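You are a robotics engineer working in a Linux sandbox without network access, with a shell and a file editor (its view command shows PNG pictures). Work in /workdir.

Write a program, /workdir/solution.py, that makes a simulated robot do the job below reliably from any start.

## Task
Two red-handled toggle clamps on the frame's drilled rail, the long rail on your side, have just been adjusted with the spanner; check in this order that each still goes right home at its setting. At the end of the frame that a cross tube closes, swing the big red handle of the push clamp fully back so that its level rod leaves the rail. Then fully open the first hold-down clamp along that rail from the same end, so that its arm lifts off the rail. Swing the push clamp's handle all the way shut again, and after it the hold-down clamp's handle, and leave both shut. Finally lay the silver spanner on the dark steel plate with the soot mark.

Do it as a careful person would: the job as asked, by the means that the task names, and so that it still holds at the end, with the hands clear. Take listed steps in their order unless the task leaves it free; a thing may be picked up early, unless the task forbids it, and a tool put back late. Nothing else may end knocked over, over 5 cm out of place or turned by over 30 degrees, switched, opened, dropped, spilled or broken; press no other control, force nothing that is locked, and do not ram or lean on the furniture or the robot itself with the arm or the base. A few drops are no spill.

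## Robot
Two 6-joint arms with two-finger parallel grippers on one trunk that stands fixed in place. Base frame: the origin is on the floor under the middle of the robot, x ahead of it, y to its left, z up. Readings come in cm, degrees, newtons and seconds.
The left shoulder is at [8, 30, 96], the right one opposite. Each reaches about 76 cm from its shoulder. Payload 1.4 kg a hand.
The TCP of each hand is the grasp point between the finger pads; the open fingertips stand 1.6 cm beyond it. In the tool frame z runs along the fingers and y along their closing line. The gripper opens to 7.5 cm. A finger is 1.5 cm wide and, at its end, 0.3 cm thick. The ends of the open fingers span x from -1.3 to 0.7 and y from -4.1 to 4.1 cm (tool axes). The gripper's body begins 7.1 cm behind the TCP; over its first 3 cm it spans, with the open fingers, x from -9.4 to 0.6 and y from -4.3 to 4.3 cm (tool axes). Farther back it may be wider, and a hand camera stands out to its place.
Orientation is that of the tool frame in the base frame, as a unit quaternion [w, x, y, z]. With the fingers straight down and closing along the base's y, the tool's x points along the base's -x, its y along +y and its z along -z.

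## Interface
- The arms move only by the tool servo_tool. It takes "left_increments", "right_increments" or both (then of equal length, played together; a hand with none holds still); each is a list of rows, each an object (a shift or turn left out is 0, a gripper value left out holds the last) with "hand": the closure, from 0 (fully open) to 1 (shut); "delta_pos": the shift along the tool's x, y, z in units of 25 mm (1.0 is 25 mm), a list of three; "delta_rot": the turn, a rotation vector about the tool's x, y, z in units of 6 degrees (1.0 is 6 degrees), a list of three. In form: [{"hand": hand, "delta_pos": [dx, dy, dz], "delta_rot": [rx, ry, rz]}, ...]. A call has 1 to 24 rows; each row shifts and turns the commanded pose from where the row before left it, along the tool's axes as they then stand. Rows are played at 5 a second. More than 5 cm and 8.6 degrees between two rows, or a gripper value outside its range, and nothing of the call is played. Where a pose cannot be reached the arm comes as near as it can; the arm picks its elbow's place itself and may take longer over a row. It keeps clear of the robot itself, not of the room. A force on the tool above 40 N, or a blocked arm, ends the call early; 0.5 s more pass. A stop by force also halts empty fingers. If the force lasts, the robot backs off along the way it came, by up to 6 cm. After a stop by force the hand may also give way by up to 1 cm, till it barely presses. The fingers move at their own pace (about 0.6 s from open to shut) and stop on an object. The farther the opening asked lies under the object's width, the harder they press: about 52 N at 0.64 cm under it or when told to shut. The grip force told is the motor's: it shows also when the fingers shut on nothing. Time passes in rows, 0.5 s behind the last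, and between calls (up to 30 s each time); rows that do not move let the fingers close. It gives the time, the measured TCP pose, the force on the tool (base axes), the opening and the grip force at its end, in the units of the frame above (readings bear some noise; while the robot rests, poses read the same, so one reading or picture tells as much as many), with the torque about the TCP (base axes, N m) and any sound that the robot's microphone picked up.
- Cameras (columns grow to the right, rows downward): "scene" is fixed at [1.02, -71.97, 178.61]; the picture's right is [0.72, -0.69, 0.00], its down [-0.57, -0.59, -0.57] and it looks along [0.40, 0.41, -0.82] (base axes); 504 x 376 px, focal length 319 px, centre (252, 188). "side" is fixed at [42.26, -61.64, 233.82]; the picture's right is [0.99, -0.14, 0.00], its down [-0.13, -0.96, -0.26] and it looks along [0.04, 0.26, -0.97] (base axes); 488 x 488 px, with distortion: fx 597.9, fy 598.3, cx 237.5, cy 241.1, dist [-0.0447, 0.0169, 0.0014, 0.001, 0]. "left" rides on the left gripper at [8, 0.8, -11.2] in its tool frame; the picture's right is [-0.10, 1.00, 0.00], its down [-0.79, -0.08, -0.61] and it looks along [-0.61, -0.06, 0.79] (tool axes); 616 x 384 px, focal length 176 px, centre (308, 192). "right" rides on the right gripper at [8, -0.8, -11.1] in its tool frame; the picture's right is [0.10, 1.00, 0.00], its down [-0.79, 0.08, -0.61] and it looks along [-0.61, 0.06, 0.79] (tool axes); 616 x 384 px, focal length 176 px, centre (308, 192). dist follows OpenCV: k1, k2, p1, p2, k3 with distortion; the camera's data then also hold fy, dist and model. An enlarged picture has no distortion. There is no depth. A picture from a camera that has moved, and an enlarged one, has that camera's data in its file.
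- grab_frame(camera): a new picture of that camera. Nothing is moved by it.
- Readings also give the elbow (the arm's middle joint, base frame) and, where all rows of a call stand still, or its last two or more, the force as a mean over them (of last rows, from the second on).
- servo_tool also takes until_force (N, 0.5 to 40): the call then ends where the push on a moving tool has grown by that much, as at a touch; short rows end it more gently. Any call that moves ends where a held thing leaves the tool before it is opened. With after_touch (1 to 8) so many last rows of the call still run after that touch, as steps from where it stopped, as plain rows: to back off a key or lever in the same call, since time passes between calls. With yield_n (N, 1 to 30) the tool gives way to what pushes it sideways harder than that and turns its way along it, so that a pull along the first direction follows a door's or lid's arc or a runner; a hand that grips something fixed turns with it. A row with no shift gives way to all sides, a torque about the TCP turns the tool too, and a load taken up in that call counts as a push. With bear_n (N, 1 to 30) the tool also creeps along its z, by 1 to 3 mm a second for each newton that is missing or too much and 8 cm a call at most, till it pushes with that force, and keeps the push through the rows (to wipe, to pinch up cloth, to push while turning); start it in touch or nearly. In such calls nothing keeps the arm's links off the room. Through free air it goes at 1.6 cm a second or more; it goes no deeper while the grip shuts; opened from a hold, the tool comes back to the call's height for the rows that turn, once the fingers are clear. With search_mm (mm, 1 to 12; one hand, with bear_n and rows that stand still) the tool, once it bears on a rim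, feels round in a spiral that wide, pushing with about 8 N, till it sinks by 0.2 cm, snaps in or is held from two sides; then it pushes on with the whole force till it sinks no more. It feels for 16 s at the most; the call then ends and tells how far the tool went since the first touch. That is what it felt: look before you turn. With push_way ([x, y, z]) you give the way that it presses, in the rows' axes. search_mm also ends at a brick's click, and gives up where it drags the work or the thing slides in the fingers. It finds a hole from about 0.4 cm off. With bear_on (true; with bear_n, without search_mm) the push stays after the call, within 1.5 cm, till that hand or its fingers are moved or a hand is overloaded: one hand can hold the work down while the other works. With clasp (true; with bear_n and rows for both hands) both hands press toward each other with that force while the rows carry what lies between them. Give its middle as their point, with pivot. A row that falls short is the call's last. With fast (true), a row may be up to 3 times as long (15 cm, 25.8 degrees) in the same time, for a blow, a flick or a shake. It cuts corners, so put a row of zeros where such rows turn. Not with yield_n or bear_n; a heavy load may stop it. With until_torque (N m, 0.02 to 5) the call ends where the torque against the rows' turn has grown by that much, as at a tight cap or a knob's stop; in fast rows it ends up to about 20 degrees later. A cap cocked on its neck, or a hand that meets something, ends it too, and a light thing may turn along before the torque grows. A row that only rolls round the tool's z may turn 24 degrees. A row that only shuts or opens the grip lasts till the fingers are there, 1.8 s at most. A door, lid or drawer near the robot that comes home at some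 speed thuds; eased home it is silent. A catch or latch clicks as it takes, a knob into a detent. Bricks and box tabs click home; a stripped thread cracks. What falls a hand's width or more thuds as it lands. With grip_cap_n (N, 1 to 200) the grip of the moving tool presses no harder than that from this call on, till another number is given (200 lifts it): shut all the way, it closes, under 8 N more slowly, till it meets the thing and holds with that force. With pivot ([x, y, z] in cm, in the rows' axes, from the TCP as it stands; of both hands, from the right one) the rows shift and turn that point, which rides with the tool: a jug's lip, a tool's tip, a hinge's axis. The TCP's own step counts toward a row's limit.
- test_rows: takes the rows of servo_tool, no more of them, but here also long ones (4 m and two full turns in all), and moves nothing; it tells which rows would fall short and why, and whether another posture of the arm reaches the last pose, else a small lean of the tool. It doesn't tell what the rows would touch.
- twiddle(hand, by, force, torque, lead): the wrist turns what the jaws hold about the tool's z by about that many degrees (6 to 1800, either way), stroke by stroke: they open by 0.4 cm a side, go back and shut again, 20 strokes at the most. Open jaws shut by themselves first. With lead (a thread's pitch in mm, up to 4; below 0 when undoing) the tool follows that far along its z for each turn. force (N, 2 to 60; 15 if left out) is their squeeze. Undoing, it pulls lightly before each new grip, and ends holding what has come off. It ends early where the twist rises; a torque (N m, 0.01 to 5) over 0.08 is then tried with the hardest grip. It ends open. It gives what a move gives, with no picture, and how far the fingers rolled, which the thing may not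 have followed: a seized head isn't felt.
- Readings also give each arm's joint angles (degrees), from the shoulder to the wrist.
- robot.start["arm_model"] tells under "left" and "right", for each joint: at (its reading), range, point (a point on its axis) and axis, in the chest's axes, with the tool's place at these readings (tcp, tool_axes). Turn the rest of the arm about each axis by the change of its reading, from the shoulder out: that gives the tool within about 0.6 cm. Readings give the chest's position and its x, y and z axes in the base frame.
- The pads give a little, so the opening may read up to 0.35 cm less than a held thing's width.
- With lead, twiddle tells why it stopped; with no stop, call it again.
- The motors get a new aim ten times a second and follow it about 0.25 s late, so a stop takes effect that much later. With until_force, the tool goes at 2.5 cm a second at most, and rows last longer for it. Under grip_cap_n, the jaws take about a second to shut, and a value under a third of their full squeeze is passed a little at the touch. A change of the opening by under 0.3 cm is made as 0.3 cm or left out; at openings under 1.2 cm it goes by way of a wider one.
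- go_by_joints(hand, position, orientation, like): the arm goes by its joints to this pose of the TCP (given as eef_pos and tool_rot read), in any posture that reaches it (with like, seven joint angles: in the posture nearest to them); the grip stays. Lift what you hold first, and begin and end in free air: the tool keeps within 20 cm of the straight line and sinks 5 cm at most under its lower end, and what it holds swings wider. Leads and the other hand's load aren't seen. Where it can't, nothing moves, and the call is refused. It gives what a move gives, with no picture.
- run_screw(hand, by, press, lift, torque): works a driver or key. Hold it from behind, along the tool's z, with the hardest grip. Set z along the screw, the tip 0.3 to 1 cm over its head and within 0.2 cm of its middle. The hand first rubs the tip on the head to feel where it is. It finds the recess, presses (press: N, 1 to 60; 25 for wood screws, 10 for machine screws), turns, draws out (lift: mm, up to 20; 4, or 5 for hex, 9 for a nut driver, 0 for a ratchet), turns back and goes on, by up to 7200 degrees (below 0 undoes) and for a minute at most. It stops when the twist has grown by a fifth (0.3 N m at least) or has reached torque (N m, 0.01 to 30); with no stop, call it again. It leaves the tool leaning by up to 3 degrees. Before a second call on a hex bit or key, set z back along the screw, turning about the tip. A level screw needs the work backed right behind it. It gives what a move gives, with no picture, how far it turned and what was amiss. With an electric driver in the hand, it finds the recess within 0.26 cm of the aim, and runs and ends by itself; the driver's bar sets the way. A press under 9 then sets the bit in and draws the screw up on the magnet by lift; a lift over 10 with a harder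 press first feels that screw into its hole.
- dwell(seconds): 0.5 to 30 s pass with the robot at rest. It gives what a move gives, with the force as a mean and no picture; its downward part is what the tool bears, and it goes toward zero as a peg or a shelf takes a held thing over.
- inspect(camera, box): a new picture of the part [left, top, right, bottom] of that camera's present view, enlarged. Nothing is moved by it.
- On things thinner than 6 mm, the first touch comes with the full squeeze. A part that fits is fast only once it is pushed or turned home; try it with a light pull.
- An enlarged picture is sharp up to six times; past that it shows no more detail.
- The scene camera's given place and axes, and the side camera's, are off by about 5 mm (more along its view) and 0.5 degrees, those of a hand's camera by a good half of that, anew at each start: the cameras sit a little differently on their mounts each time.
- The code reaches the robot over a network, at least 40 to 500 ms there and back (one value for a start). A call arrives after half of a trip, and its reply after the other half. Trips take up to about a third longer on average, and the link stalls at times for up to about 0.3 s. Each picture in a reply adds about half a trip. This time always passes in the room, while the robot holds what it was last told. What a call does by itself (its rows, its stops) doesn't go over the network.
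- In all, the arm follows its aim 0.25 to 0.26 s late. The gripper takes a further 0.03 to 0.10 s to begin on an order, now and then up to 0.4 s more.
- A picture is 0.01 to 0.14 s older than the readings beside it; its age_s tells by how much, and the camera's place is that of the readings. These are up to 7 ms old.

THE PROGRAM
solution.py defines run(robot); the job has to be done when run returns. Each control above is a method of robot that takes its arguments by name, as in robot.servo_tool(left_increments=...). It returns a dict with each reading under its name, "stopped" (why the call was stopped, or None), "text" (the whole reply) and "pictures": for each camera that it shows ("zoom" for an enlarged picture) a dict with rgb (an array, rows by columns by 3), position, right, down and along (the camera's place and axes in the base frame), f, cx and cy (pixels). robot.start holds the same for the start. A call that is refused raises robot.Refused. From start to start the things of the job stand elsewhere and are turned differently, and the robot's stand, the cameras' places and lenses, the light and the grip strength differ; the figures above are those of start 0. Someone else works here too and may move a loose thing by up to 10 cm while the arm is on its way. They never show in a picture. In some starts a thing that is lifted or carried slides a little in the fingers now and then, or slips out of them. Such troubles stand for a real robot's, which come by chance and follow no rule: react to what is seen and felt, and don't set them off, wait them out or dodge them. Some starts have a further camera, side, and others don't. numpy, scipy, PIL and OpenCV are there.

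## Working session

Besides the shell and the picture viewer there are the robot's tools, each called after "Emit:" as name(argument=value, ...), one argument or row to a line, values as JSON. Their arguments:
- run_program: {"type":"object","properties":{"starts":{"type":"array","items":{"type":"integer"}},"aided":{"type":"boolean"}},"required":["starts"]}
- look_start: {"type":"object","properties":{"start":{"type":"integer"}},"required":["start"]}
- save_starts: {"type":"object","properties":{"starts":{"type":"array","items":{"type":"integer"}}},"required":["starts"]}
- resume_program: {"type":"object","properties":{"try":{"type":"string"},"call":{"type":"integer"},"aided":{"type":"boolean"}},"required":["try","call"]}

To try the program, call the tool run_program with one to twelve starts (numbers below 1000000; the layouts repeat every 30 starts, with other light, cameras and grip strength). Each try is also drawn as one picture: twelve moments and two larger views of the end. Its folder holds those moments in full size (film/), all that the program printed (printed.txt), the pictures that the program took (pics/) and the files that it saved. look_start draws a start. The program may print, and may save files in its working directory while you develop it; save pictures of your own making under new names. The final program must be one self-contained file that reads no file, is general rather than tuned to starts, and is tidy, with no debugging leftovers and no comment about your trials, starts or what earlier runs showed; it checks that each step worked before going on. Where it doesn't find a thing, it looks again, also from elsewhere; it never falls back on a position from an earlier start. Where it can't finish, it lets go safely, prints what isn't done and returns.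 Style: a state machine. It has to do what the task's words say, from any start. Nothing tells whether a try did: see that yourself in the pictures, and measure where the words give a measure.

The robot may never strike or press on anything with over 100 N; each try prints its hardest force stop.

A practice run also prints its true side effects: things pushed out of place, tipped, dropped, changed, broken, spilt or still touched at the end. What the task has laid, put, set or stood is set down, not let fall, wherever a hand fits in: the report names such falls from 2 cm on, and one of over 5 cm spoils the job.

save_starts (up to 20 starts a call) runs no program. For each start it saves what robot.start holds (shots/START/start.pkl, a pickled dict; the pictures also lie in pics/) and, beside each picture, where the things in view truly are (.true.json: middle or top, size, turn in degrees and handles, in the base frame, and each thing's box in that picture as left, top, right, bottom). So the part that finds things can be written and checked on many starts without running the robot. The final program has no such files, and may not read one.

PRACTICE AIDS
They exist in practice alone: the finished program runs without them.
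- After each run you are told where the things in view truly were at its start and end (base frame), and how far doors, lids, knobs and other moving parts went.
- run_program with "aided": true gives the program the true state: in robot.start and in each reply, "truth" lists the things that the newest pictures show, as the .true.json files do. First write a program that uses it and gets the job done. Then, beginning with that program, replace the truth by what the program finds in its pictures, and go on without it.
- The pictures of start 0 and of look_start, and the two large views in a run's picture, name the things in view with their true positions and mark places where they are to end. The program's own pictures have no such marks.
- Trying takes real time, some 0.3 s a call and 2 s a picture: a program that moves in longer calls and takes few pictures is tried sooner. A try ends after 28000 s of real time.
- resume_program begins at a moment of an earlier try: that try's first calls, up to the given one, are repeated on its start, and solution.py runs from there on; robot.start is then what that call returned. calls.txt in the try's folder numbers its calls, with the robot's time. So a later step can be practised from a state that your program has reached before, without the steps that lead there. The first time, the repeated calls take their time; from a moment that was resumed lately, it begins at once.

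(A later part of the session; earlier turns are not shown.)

Emit:
run_program(
  starts=[2,26,25],
  aided=true,
)

```text
start 2: the program ran to its end; ended at 344 s after 251 calls; force stops 0; side effects: none; picture: runs/015_start2/film.png
truly, at the start (base frame, cm): near push clamp middle [65.7, -27.6, 95.4], turned to -0.0 degrees (shut 0.0, open 115.0); drilled rail near clamp middle [66.3, 0.4, 96.2], turned to -0.0 degrees (shut 0.0, open 62.0); spanner middle [38.3, -52.0, 76.5], turned -168.0 degrees; wide test plate middle [56.8, -47.6, 76.2], turned 97.0 degrees; far push clamp middle [65.7, 24.8, 95.4], turned to -0.0 degrees (shut 0.0, open 115.0); near push clamp plunger middle [68.4, -27.6, 91.2], slid to 0.04 (shut 0.0, open 3.0); far push clamp plunger middle [68.4, 24.8, 91.2], slid to 0.04 (shut 0.0, open 3.0); tape measure middle [13.0, -48.0, 79.3], turned 30.0 degrees; drilled rail far clamp middle [66.3, 50.6, 96.2], turned to -0.0 degrees (shut 0.0, open 62.0); rubber mallet middle [32.0, -66.0, 78.9], turned 0.0 degrees; degreaser spray trigger middle [13.1, -58.5, 94.0], turned to -0.0 degrees (shut 0.0, open 20.0); anti-spatter spray trigger middle [4.9, -48.0, 94.0], turned to -0.0 degrees (shut 0.0, open 20.0); drilled steel rail middle [76.6, 45.5, 91.0], turned 0.0 degrees; drilled rail far clamp bar middle [75.4, 50.6, 96.7], turned to 0.0 degrees (shut 0.0, open 90.0); degreaser spray middle [10.0, -58.5, 87.2], turned -180.0 degrees; long flat bar middle [59.0, -66.0, 76.3], turned -3.0 degrees
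truly, at the end (base frame, cm): near push clamp middle [65.7, -27.6, 95.4], turned to -0.0 degrees (shut 0.0, open 115.0); drilled rail near clamp middle [66.3, 0.4, 96.2], turned to -0.0 degrees (shut 0.0, open 62.0); spanner middle [58.4, -49.4, 76.8], turned -92.0 degrees; wide test plate middle [56.8, -47.6, 76.2], turned 97.0 degrees; degreaser spray trigger middle [13.1, -58.5, 94.0], turned to -0.0 degrees (shut 0.0, open 20.0); anti-spatter spray trigger middle [4.9, -48.0, 94.0], turned to -0.0 degrees (shut 0.0, open 20.0); far push clamp middle [65.7, 24.8, 95.4], turned to -0.0 degrees (shut 0.0, open 115.0); tape measure middle [13.0, -48.0, 79.3], turned 30.0 degrees; degreaser spray middle [10.0, -58.5, 87.2], turned -180.0 degrees; far push clamp plunger middle [68.4, 24.8, 91.2], slid to 0.04 (shut 0.0, open 3.0); anti-spatter spray middle [2.0, -49.0, 87.2], turned -160.0 degrees; drilled rail far clamp middle [66.3, 50.6, 96.2], turned to -0.0 degrees (shut 0.0, open 62.0); rubber mallet middle [32.0, -66.0, 78.9], turned 0.0 degrees
truly, parts that move: near push clamp turns from 0 (shut) to 115 (open) degrees: -0 at the start, -0 to 115 on the way, -0 at the end; drilled rail near clamp turns from 0 (shut) to 62 (open) degrees: -0 at the start, -0 to 62 on the way, -0 at the end; far push clamp turns from 0 (shut) to 115 (open) degrees: -0 at the start, -0 to -0 on the way, -0 at the end; near push clamp plunger slides from 0 (shut) to 30 (open) mm: 0.4 at the start, 0.4 to 30 on the way, 0.4 at the end; far push clamp plunger slides from 0 (shut) to 30 (open) mm: 0.4 at the start, 0.4 to 0.4 on the way, 0.4 at the end; drilled rail far clamp turns from 0 (shut) to 62 (open) degrees: -0 at the start, -0 to -0 on the way, -0 at the end; degreaser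 spray trigger turns from 0 (shut) to 20 (open) degrees: -0 at the start, -0 to -0 on the way, -0 at the end; anti-spatter spray trigger turns from 0 (shut) to 20 (open) degrees: -0 at the start, -0 to -0 on the way, -0 at the end

start 26: the program ran to its end; ended at 57 s after 31 calls; force stops 0; side effects: none; picture: runs/015_start26/film.png
truly, at the start (base frame, cm): near push clamp middle [69.5, 9.3, 95.4], turned to -0.0 degrees (shut 0.0, open 115.0); drilled rail near clamp middle [50.1, 29.5, 96.2], turned to -0.0 degrees (shut 0.0, open 62.0); spanner middle [53.7, -35.7, 76.4], turned 127.0 degrees; wide test plate middle [75.0, -13.3, 76.2], turned -135.0 degrees; tape measure middle [46.7, -42.4, 79.3], turned 75.0 degrees; far push clamp middle [32.4, 46.3, 95.4], turned to -0.0 degrees (shut 0.0, open 115.0); far push clamp plunger middle [34.4, 48.2, 91.2], slid to 0.04 (shut 0.0, open 3.0); anti-spatter spray trigger middle [40.9, -48.1, 94.0], turned to -0.0 degrees (shut 0.0, open 20.0); anti-spatter spray middle [39.6, -50.9, 87.2], turned -115.0 degrees; degreaser spray trigger middle [54.1, -49.8, 94.0], turned to -0.0 degrees (shut 0.0, open 20.0); degreaser spray middle [52.0, -52.0, 87.2], turned -135.0 degrees; drilled rail near clamp bar middle [56.4, 35.7, 96.2], turned to 0.0 degrees (shut 0.0, open 90.0); plain cross tube middle [48.6, 62.5, 91.0], turned 45.0 degrees; cross tube clamp bar middle [47.2, 64.2, 96.2], turned to 0.0 degrees (shut 0.0, open 90.0); drilled steel rail middle [25.5, 68.7, 91.0], turned 45.0 degrees; drilled rail far clamp middle [14.6, 65.0, 96.2], turned to -0.0 degrees (shut 0.0, open 62.0)
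truly, at the end (base frame, cm): near push clamp middle [69.5, 9.3, 95.4], turned to -0.0 degrees (shut 0.0, open 115.0); drilled rail near clamp middle [50.1, 29.5, 96.2], turned to -0.0 degrees (shut 0.0, open 62.0); spanner middle [53.7, -35.7, 76.4], turned 127.0 degrees; wide test plate middle [75.0, -13.3, 76.2], turned -135.0 degrees; far push clamp middle [32.4, 46.3, 95.4], turned to -0.0 degrees (shut 0.0, open 115.0); far push clamp plunger middle [34.4, 48.2, 91.2], slid to 0.04 (shut 0.0, open 3.0); drilled rail near clamp bar middle [56.4, 35.7, 96.2], turned to 0.0 degrees (shut 0.0, open 90.0); anti-spatter spray trigger middle [40.9, -48.1, 94.0], turned to -0.0 degrees (shut 0.0, open 20.0); cross tube clamp bar middle [47.2, 64.2, 96.2], turned to 0.0 degrees (shut 0.0, open 90.0); plain cross tube middle [48.6, 62.5, 91.0], turned 45.0 degrees; drilled rail far clamp middle [14.6, 65.0, 96.2], turned to -0.0 degrees (shut 0.0, open 62.0); cross tube clamp middle [41.0, 70.4, 96.2], turned to -0.0 degrees (shut 0.0, open 62.0); drilled steel rail middle [25.5, 68.7, 91.0], turned 45.0 degrees
truly, parts that move: near push clamp turns from 0 (shut) to 115 (open) degrees: -0 at the start, -0 to -0 on the way, -0 at the end; drilled rail near clamp turns from 0 (shut) to 62 (open) degrees: -0 at the start, -0 to -0 on the way, -0 at the end; far push clamp turns from 0 (shut) to 115 (open) degrees: -0 at the start, -0 to -0 on the way, -0 at the end; far push clamp plunger slides from 0 (shut) to 30 (open) mm: 0.4 at the start, 0.4 to 0.4 on the way, 0.4 at the end; anti-spatter spray trigger turns from 0 (shut) to 20 (open) degrees: -0 at the start, -0 to -0 on the way, -0 at the end; degreaser spray trigger turns from 0 (shut) to 20 (open) degrees: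 -0 at the start, -0 to -0 on the way, -0 at the end; drilled rail near clamp bar turns from 0 (shut) to 90 (open) degrees: 0 at the start, 0 to 0 on the way, 0 at the end; cross tube clamp bar turns from 0 (shut) to 90 (open) degrees: 0 at the start, 0 to 0 on the way, 0 at the end

start 25: the program ran to its end; ended at 46 s after 27 calls; force stops 1, the hardest at 50 N; side effects: none; picture: runs/015_start25/film.png
truly, at the start (base frame, cm): near push clamp middle [55.7, -22.6, 95.4], turned to -0.0 degrees (shut 0.0, open 115.0); drilled rail near clamp middle [56.3, 5.4, 96.2], turned to -0.0 degrees (shut 0.0, open 62.0); spanner middle [19.0, -42.7, 76.5], turned 122.0 degrees; wide test plate middle [39.2, -46.1, 76.2], turned 36.0 degrees; tape measure middle [2.5, -45.5, 79.3], turned -6.0 degrees; degreaser spray trigger middle [3.1, -53.5, 94.0], turned to -0.0 degrees (shut 0.0, open 20.0); rubber mallet middle [22.0, -61.0, 78.9], turned 0.0 degrees; far push clamp middle [55.7, 29.8, 95.4], turned to -0.0 degrees (shut 0.0, open 115.0); anti-spatter spray trigger middle [-4.9, -45.7, 94.0], turned to -0.0 degrees (shut 0.0, open 20.0); degreaser spray middle [0.0, -53.5, 87.2], turned 180.0 degrees; far push clamp plunger middle [58.4, 29.8, 91.2], slid to 0.04 (shut 0.0, open 3.0); near push clamp plunger middle [58.4, -22.6, 91.2], slid to 0.04 (shut 0.0, open 3.0); anti-spatter spray middle [-8.0, -45.6, 87.2], turned 178.0 degrees; long flat bar middle [49.0, -61.0, 76.3], turned -3.0 degrees; paint marker middle [23.0, -71.0, 76.9], turned 10.0 degrees; drilled rail far clamp middle [56.3, 55.6, 96.2], turned to -0.0 degrees (shut 0.0, open 62.0)
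truly, at the end (base frame, cm): near push clamp middle [55.7, -22.6, 95.4], turned to -0.0 degrees (shut 0.0, open 115.0); drilled rail near clamp middle [56.3, 5.4, 96.2], turned to -0.0 degrees (shut 0.0, open 62.0); spanner middle [19.0, -42.7, 76.5], turned 122.0 degrees; wide test plate middle [39.2, -46.1, 76.2], turned 36.0 degrees; drilled rail near clamp bar middle [65.1, 5.4, 96.2], turned to 0.0 degrees (shut 0.0, open 90.0); near push clamp plunger middle [58.4, -22.6, 91.2], slid to 0.04 (shut 0.0, open 3.0); far push clamp middle [55.7, 29.8, 95.4], turned to -0.0 degrees (shut 0.0, open 115.0); far push clamp plunger middle [58.4, 29.8, 91.2], slid to 0.04 (shut 0.0, open 3.0); drilled rail far clamp middle [56.3, 55.6, 96.2], turned to -0.0 degrees (shut 0.0, open 62.0); end tube clamp middle [78.0, -11.2, 96.2], turned to -0.0 degrees (shut 0.0, open 62.0)
truly, parts that move: near push clamp turns from 0 (shut) to 115 (open) degrees: -0 at the start, -0 to -0 on the way, -0 at the end; drilled rail near clamp turns from 0 (shut) to 62 (open) degrees: -0 at the start, -0 to -0 on the way, -0 at the end; degreaser spray trigger turns from 0 (shut) to 20 (open) degrees: -0 at the start, -0 to -0 on the way, -0 at the end; far push clamp turns from 0 (shut) to 115 (open) degrees: -0 at the start, -0 to -0 on the way, -0 at the end; anti-spatter spray trigger turns from 0 (shut) to 20 (open) degrees: -0 at the start, -0 to -0 on the way, -0 at the end; far push clamp plunger slides from 0 (shut) to 30 (open) mm: 0.4 at the start, 0.4 to 0.4 on the way, 0.4 at the end; near push clamp plunger slides from 0 (shut) to 30 (open) mm: 0.4 at the start, 0.4 to 0.4 on the way, 0.4 at the end; drilled rail far clamp turns from 0 (shut) to 62 (open) degrees: -0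 at the start, -0 to -0 on the way, -0 at the end
```

```bash
cd /workdir; ls; ls runs | tail; for s in 2 25 26; do echo "=== $s"; grep -v '^\s*$' runs/015_start$s/printed.txt | cut -c1-220 | head -90; done
```

```text
dev
pics
runs
shots
solution.py
start0
v
010_start7
011_start2
011_start7
013_start2
013_start7
014_start2
014_start7
015_start2
015_start25
015_start26
=== 2
[ 58.02 -27.47  -0.17]
[26] t62 cal right [ 57.25 -27.76  -0.17] [-0.1 -0.2  0.5 -0.5 -0.1 -0.1 -0.   0.6  0.1  4.   1.2 -1.4]
  [27] obs scene 1.0 .0 .0 .0 .0 .0 .0 [ 57.26 -27.8   -0.22]
  [28] obs scene .0 .9 .0 .0 .0 .0 .0 [ 57.26 -27.76  -0.18]
  [29] obs side 1.0 .0 .0 .0 .0 .0 .0 [ 57.26 -27.73  -0.16]
  [30] obs side .0 .0 .0 .0 .0 .0 .0 [ 57.26 -27.73  -0.16]
[30] t62 right push clamp 0.0 115 h 0 roll 0 (30, 30)
  [34] obs right .9 .0 .0 .0 .7 .7 .6 [ 57.2  -28.03  -0.05]
  [40] hold True 1.15 33.7 true -0.0
  swing 1/1.1 4/1.1 7/1.1 14/1.1 20/1.1 26/1.1 33/1.1 39/1.1 45/1.1 52/1.1 58/1.1 64/1.1 71/1.1 77/1.1 82/1.1 87/1.1 91/1.1 96/1.1 100/1.1 107/1.1 115/1.1 115/1.1 115/1.1 115/1.1
  [68] angle scene 114.6+-0.5 m 0.80 true 115.0
  [69] angle side 115.5+-0.6 m 0.97 true 115.0
[69] t103 right hold-down clamp 0.0 18 h 0 roll -90 None
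  [74] obs right .0 .7 .0 .0 .5 .0 .0 [ 57.12 -28.02  -0.06]
  [79] hold True 0.77 50.6 true -0.0
  lever_over 0/0.8 8/0.8 12/0.8 17/0.8
  [89] angle scene 16.2+-1.4 m 0.92 true 16.8
[89] t136 right hold-down clamp 16.2 62 h 0 roll 0 (20, 20)
  [93] obs right .0 .9 .8 .0 .8 .8 .1 [ 57.11 -28.03  -0.07]
  [100] hold True 1.71 30.9 true 16.7
  swing 17/1.7 18/1.7 19/1.7 23/1.7 33/1.8 43/1.8 50/1.8 59/1.8 62/1.8 62/1.8 62/1.8
  [115] angle scene 63.7+-1.2 m 0.69 true 62.0
[115] t164 right push clamp 115.0 0 h 0 roll 0 (30, 30)
  [119] obs right .9 .7 .9 .0 .0 .8 .0 [ 57.17 -27.95  -0.09]
  [125] hold True 1.15 34.3 true 115.0
  swing 113/1.1 112/1.1 111/1.1 106/1.1 98/1.1 91/1.1 83/1.1 76/1.1 68/1.1 61/1.1 54/1.1 46/1.1 39/1.1 31/1.1 22/1.1 13/1.1 1/1.1 -0/1.1 -0/1.1 -0/1.1 -0/1.1
  [152] angle scene -0.0+-0.2 m 0.99 true -0.0
  [153] angle side -0.1+-0.5 m 0.97 true -0.0
[153] t211 right hold-down clamp 62.0 0 h 0 roll 0 (20, 20)
  [157] obs right .5 .9 .9 .0 .9 .6 .0 [ 57.16 -27.95  -0.09]
  [166] hold True 1.75 30.4 true 62.0
  swing 60/1.8 57/1.8 53/1.8 40/1.8 21/1.8 17/1.8 10/1.8 6/1.8 6/1.8 6/1.8 6/1.8 6/1.8 6/1.8
  [183] angle scene 6.5+-1.0 m 0.91 true 6.5
[183] t244 right hold-down clamp 6.5 -10 h 0 roll 90 None
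  [188] obs right .0 .8 .0 .0 .0 .0 .0 [ 57.14 -27.96  -0.09]
  [194] hold True 0.8 50.5 true 6.5
  lever_over 6/0.8 -0/0.8 -0/0.9 -0/1.1
  [204] angle scene 0.0+-0.8 m 0.87 true -0.0
lean 12.0 [0. 0. 0.] to [ 56.8 -47.6  76.4] -93.0
[218] hover [ 38.39 -52.07  82.41] lead [-0.08  0.06 -0.41] w 4.44 [38.3, -52.0, 76.5] -168.0 1
[79.04, 78.74, 78.43, 78.05, 77.76, 77.65, 77.62]
[225] down [ 38.53 -52.24  76.2 ] lead [-0.31  0.29 -1.22] w 4.44 [38.3, -52.0, 76.5] -168.0 1
[226] grip [ 38.47 -51.88  76.21] lead [-0.25 -0.05 -1.22] w 1.65 [38.3, -51.9, 76.5] -167.0 1
[229] lift [ 38.43 -52.1   78.76] lead [-0.06 -0.05  0.8 ] w 1.65 [38.2, -52.3, 78.8] -167.0 1
[231] carried [ 56.61 -47.49  78.83] lead [ 0.18 -0.08  0.16] w 1.65 [57.8, -49.3, 79.2] -93.0 1
[79.27, 79.58, 80.05, 80.03, 79.74, 79.46, 79.42, 79.3]
[240] set [ 57.35 -47.59  77.2 ] lead [-0.04 -0.19 -0.06] w 1.65 [58.7, -49.3, 77.7] -92.0 2
[241] open [ 57.32 -47.74  77.32] lead [-0.01 -0.05 -0.17] w 4.44 [58.4, -49.4, 76.8] -92.0 1
[251] end [ 31.09 -44.36 113.01] lead [-0.07 -0.07 -0.05] w 4.44 [58.4, -49.4, 76.8] -92.0 1
END calls 251 time 343.4 cpu 11
=== 25
  [1] None ['right hand out of reach, approached as far as the arm can: row 1 (row 1: the arm would mee']
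  [2] None ['left hand out of reach, approached as far as the arm can: row 1 (row 1: the arm would meet']
  [3] None ['right hand out of reach, approached as far as the arm can: row 1 (row 1: the arm would mee']
  [5] None ['left hand out of reach, approached as far as the arm can: row 1 (row 1: the arm would meet']
  [6] None ['left hand out of reach, approached as far as the arm can: row 1 (row 1: the arm would meet']
[ 48.07 -22.99   0.07]
  [10] None ['right hand out of reach, approached as far as the arm can: row 3 (row 3: the arm would mee']
  [11] None ['right hand out of reach, approached as far as the arm can: row 1 (row 1: the arm would mee']
  [13] None ['right hand out of reach, approached as far as the arm can: row 1 (row 1: the arm would mee']
  [14] None ['right hand out of reach, approached as far as the arm can: row 19 (row 19: the arm would m']
  [16] None ['right hand out of reach, approached as far as the arm can: row 2 (row 2: the arm would mee']
  [22] None ['right hand out of reach, approached as far as the arm can: row 3 (row 3: the arm would mee']
  [25] None ['right hand out of reach, approached as far as the arm can: row 2 (row 2: the arm would mee']
  [27] stopped in row 6 (right hand): the force on the tool passed its limit at 50 N (the readings are from after the stop); the commanded pose is now the measured one []
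Traceback (most recent call last):
  File "solution.py", line 1101, in run
    try: _run(SPY)
         ~~~~^^^^^
  File "solution.py", line 1015, in run
    cell.calibrate(arm)
    ~~~~~~~~~~~~~~^^^^^
  File "solution.py", line 1076, in new
    r=old(*a,**k); fn(r,*a,**k); return r
  File "solution.py", line 923, in calibrate
    self.take_viewpoint(arm, fitting * novelty)
    ~~~~~~~~~~~~~~~~~~~^^^^^^^^^^^^^^^^^^^^^^^^
  File "solution.py", line 854, in take_viewpoint
    self.travel(arm, arm.model.forward(postures[0]))
    ~~~~~~~~~~~^^^^^^^^^^^^^^^^^^^^^^^^^^^^^^^^^^^^^
  File "solution.py", line 828, in travel
    arm.move(arm.model.forward(np.r_[way, way[-1:]]))
    ~~~~~~~~^^^^^^^^^^^^^^^^^^^^^^^^^^^^^^^^^^^^^^^^^
  File "solution.py", line 579, in move
    raise Setback(f'the {self.side} arm was stopped on its way')
<run_path>.Setback: the right arm was stopped on its way
END calls 27 time 46.4 cpu 3
=== 26
[63.9   4.1  45.17]
[26] t49 cal right [63.67  3.99 45.18] [ 0.1 -0.1 -0.   0.1  0.2  0.1  0.4 -0.1  0.4  0.5  1.4 -0.3]
  [28] obs scene 1.0 .0 .0 .0 .0 .0 .0 [63.7   3.93 45.16]
  [29] obs scene .0 1.0 .0 .0 .0 .0 .0 [63.73  3.88 45.13]
  [30] obs side .9 .0 .0 .0 .0 .0 .0 [63.7   3.94 45.16]
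  [31] obs side .0 1.0 .0 .0 .0 .0 .0 [63.69  3.98 45.15]
Traceback (most recent call last):
  File "solution.py", line 1101, in run
    try: _run(SPY)
         ~~~~^^^^^
  File "solution.py", line 1019, in run
    if abs(cell.work(clamp,goal,max(0,k-1))-goal)<3: break
           ~~~~~~~~~^^^^^^^^^^^^^^^^^^^^^^^
  File "solution.py", line 994, in work
    arm, stroke = self.plan_stroke(clamp, start, end, stiff)
                  ~~~~~~~~~~~~~~~~^^^^^^^^^^^^^^^^^^^^^^^^^^
  File "solution.py", line 1076, in new
    r=old(*a,**k); fn(r,*a,**k); return r
  File "solution.py", line 973, in plan_stroke
    raise Setback(f"neither hand reaches the {clamp.name}'s handle")
<run_path>.Setback: neither hand reaches the push clamp's handle
END calls 31 time 55.0 cpu 4
```

```bash
cd /workdir/dev; wc -l src/*; cat src/10_geometry.py src/15_errors.py src/20_cell.py src/30_view.py
```

```text
   83 src/10_geometry.py
    4 src/15_errors.py
   76 src/20_cell.py
   78 src/30_view.py
  130 src/32_fit.py
   98 src/50_kinematics.py
   55 src/52_room.py
   83 src/54_arm.py
   86 src/60_strokes.py
   96 src/65_transfer.py
  217 src/70_cell.py
 1006 total
from dataclasses import dataclass, replace
from itertools import permutations, product

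import cv2
import numpy as np
from scipy.linalg import block_diag
from scipy.spatial.transform import Rotation

# ---------------------------------------------------------------------------------------------
# Geometry. Lengths are in cm and angles in degrees; a pose is a 4 x 4 matrix or an array of them.
# ---------------------------------------------------------------------------------------------

X, Y, Z = 0, 1, 2


def about(axis, deg):
    """Rotation matrices about a coordinate axis."""
    a = np.radians(np.asarray(deg, float))
    i, j = (axis + 1) % 3, (axis + 2) % 3
    m = np.zeros(a.shape + (3, 3))
    m[..., axis, axis] = 1
    m[..., i, i] = m[..., j, j] = np.cos(a)
    m[..., j, i], m[..., i, j] = np.sin(a), -np.sin(a)
    return m


def pose_of(place=(0, 0, 0), axes=np.eye(3)):
    place = np.asarray(place, float)
    pose = np.zeros(np.broadcast_shapes(place.shape[:-1], axes.shape[:-2]) + (4, 4))
    pose[..., :3, :3], pose[..., :3, 3], pose[..., 3, 3] = axes, place, 1
    return pose


def shift(x=0.0, y=0.0, z=0.0):
    return pose_of(np.stack(np.broadcast_arrays(x, y, z), -1))


def turn(axis, deg):
    return pose_of(axes=about(axis, deg))


def origin(pose):
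    return pose[..., :3, 3]


def carry(pose, points):
    """Points given in the frame of a pose, in the frame around it."""
    return points @ np.swapaxes(pose[..., :3, :3], -1, -2) + pose[..., None, :3, 3]


def spin(vector):
    return Rotation.from_rotvec(vector, degrees=True).as_matrix()


def spin_vector(axes):
    return Rotation.from_matrix(axes).as_rotvec(degrees=True)


def gap(pose, base):
    """Shift and rotation vector, in the outer axes, that lead from base to pose."""
    return np.r_[origin(pose) - origin(base), spin_vector(pose[:3, :3] @ base[:3, :3].T)]


def nudged(pose, step):
    return pose_of(origin(pose) + step[:3], spin(step[3:]) @ pose[..., :3, :3])


def motion(step):
    return pose_of(step[:3], spin(step[3:6]))


def bearing(vector):
    return np.degrees(np.arctan2(vector[..., 1], vector[..., 0]))


def wrap(deg):
    return (np.asarray(deg) + 180) % 360 - 180


def norm(vectors):
    return np.linalg.norm(vectors, axis=-1)


class Setback(Exception):
    """A step did not work out and may be tried again."""


# ---------------------------------------------------------------------------------------------
# The welding jig, in its own frame: the origin is on the floor under the push clamp's hinge,
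# x points at the drilled rail and y along it, away from the closed end.
# ---------------------------------------------------------------------------------------------

@dataclass(frozen=True, eq=False)
class Clamp:
    """A toggle clamp's handle. Its red grip runs along x of root; sections are (distance, width, height)."""
    name: str
    hinge: tuple
    root: np.ndarray
    sections: tuple
    sense: int
    travel: float
    stiff: float
    pinch_at: float
    facing: float = 0.0

    def grip(self, angle):
        """Pose of the grip's root when the handle is opened by that angle."""
        return pose_of(self.hinge, about(Z, self.facing) @ about(Y, self.sense * np.asarray(angle))) @ self.root

    def vertices(self, angle):
        octagon = [(a * y, b * z) for y, z in ((0.5, 0.36), (0.38, 0.5)) for a, b in product((-1, 1), repeat=2)]
        return carry(self.grip(angle), np.array([(x, y * w, z * h) for x, w, h in self.sections for y, z in octagon]))

    def balls(self, angle):
        line = np.linspace(self.hinge, origin(self.grip(angle) @ shift(self.sections[-1][0] - 1.2)), 8)
        return np.c_[line, np.full(len(line), 1.2)]


PUSH = Clamp('push clamp', (0, 0, 90.2), shift(6.33, 0, 4.42) @ turn(Y, -33.5),
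             ((0, 1.2, 1.82), (3.6, 1.2, 2.22), (7.15, 1.15, 2.02), (7.6, 1.1, 1.36), (7.75, 0.7, 0.85)),
             sense=-1, travel=115, stiff=0, pinch_at=5.2)
HOLD = Clamp('hold-down clamp', (10.9, 28.0, 95.6), shift(-2.22, 0, 0.61) @ turn(Y, 180),
             ((0, 1.4, 0.72), (1.6, 1.77, 0.85), (3.5, 1.63, 0.8), (3.82, 1.4, 0.78), (4.1, 0.74, 0.6)),
             sense=1, travel=62, stiff=7, pinch_at=2.8)
CLAMPS = (PUSH, HOLD,
          replace(PUSH, name='far push clamp', hinge=(0, 52.4, 90.2)),
          replace(HOLD, name='far hold-down clamp', hinge=(10.9, 78.2, 95.6)),
          replace(HOLD, name='end tube clamp', hinge=(29.8, 8.6, 95.6), facing=-90),
          replace(HOLD, name='cross tube clamp', hinge=(30.4, 60.7, 95.6), facing=-90),
          replace(HOLD, name='plain rail clamp', hinge=(50.6, 27.9, 95.6), facing=180))

BENCH = 76.0
BENCH_EDGE = -12.5
RED = 0.17

# Room that the arms keep out of, as lower and upper corners.
JIG_BOXES = np.array([
    [(16.9, -11, 0), (60, 150, 95)],            # rails, tubes and end stops
    [(26, -2, 0), (60, 150, 99.5)],             # clamps beyond the drilled rail
    *[[(-0.7, y - 2.3, 0), (17, y + 2.3, 92.5)] for y in (0, 52.4)],      # push clamps' bodies
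    *[[(9.7, y - 2.2, 0), (20.3, y + 2.2, 94)] for y in (28, 78.2)],      # hold-down clamps' bases
    *[[(13, y - 1, 0), (20.3, y + 1, 103.5)] for y in (28, 78.2)],        # their arms, raised or not
    [(-70, -90, 0), (-9, -32.5, 82)],           # tools at the back of the side bench
    [(-50, -25, 0), (-41, -16, 83)],            # tape measure
    [(-70, -36, 0), (-43, -26, 97.5)],          # spray bottles
    [(-70, -26, 0), (-51, -15, 97.5)],
])
ROBOT_BOXES = np.array([
    [(-8, -44, 77.5), (15.3, 44, 85.5)],        # chest
    [(-5, -4, 0), (3, 4, 200)],                 # mast
    *[[(1, y - 5, 80), (12, y + 5, 100)] for y in (-30, 30)],             # shoulders
])


def box_distance(points, boxes):
    beyond = np.maximum(boxes[:, 0] - points[..., None, :], points[..., None, :] - boxes[:, 1])
    return (norm(np.maximum(beyond, 0)) + np.minimum(beyond.max(-1), 0)).min(-1)


def ball_distance(points, balls):
    return (norm(points[..., None, :] - balls[..., None, :, :3]) - balls[..., None, :, 3]).min(-1)


# ---------------------------------------------------------------------------------------------
# Seeing the clamps
# ---------------------------------------------------------------------------------------------

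class View:
    """A picture and its camera's pose. A hand camera's view also holds the arm's joint readings."""

    def __init__(self, name, picture, joints=None):
        self.name, self.joints = name, joints
        self.rgb = np.asarray(picture['rgb'], np.float32)
        self.given = pose_of(picture['position'], np.array([picture[k] for k in ('right', 'down', 'along')]).T)
        self.pose = self.given
        self.f = picture['f']
        self.centre = np.array([picture['cx'], picture['cy']]) - 0.5
        self.size = np.array(self.rgb.shape[1::-1])
        r, g, b = cv2.split(cv2.GaussianBlur(self.rgb, (0, 0), 0.6))
        self.red = (r - np.maximum(g, b) - np.abs(g - b)) / (r + 25)

    def lens(self, points):
        """Pixels of points in the camera's frame."""
        return self.centre + self.f * points[..., :2] / np.maximum(points[..., 2:], 1e-3)

    def project(self, points):
        return self.lens(carry(np.linalg.inv(self.pose), points))

    def holds(self, pixels):
        return ((pixels > 1) & (pixels < self.size - 2)).all(-1)

    def shows(self, pixels):
        """Which pixels lie in the picture and beside the gripper."""
        return self.holds(pixels) & ((self.joints is None) | beside_gripper((pixels - self.centre) / self.f))

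    def at_height(self, pixels, z):
        """Where the rays through those pixels that look down meet a level plane."""
        rays = np.c_[(pixels - self.centre) / self.f, np.ones(len(pixels))] @ self.pose[:3, :3].T
        rays = rays[rays[:, 2] < 0]
        return origin(self.pose) + rays * ((z - origin(self.pose)[2]) / rays[:, 2:])

    def red_spots(self):
        _, _, stats, centres = cv2.connectedComponentsWithStats((self.red > RED).astype(np.uint8))
        areas = stats[1:, cv2.CC_STAT_AREA]
        return centres[1:][[i for i in np.argsort(-areas)[:24] if areas[i] >= 6]]


def beside_gripper(slopes):
    """Whether a hand camera's rays (right and down, over along) pass the wedge that the gripper fills."""
    return np.abs(slopes[..., 0]) > np.minimum(2 * slopes[..., 1] + 0.65, 0.8)


def sample(image, pixels):
    return cv2.remap(image, np.clip(pixels, -9, 9999).astype(np.float32), None, cv2.INTER_LINEAR,
                     borderMode=cv2.BORDER_REPLICATE)


def silhouette(pixels, count=48):
    """Evenly spaced points round a convex body, as blends of its vertices, and their outward normals."""
    ring = cv2.convexHull(pixels.astype(np.float32), returnPoints=False)[:, 0]
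    sides = pixels[np.roll(ring, -1)] - pixels[ring]
    run = np.r_[0, np.cumsum(norm(sides))]
    share, side = np.modf(np.interp((np.arange(count) + 0.5) / count * run[-1], run, np.arange(len(run))))
    side = side.astype(int)
    blend = np.zeros((count, len(pixels)))
    blend[np.arange(count), ring[side]] = 1 - share
    blend[np.arange(count), np.roll(ring, -1)[side]] += share
    return blend, sides[side, ::-1] * [1, -1] / norm(sides[side])[:, None]


def red_edges(view, pixels, normals, reach):
    """How far along each normal the nearest edge from red to not red lies; inf where there is none."""
    steps = np.linspace(-reach, reach, 41)
    profile = sample(view.red, pixels[:, None] + steps[:, None] * normals[:, None])
    profile = profile - np.clip(0.5 * profile.max(1, keepdims=True), RED, 0.3)
    falls = (profile[:, :-1] > 0) & (profile[:, 1:] <= 0)
    places = steps[:-1] + (steps[1] - steps[0]) * profile[:, :-1] / np.maximum(-np.diff(profile), 1e-6)
    places = np.where(falls, places, np.inf)
    return places[np.arange(len(places)), np.abs(places).argmin(1)]
```

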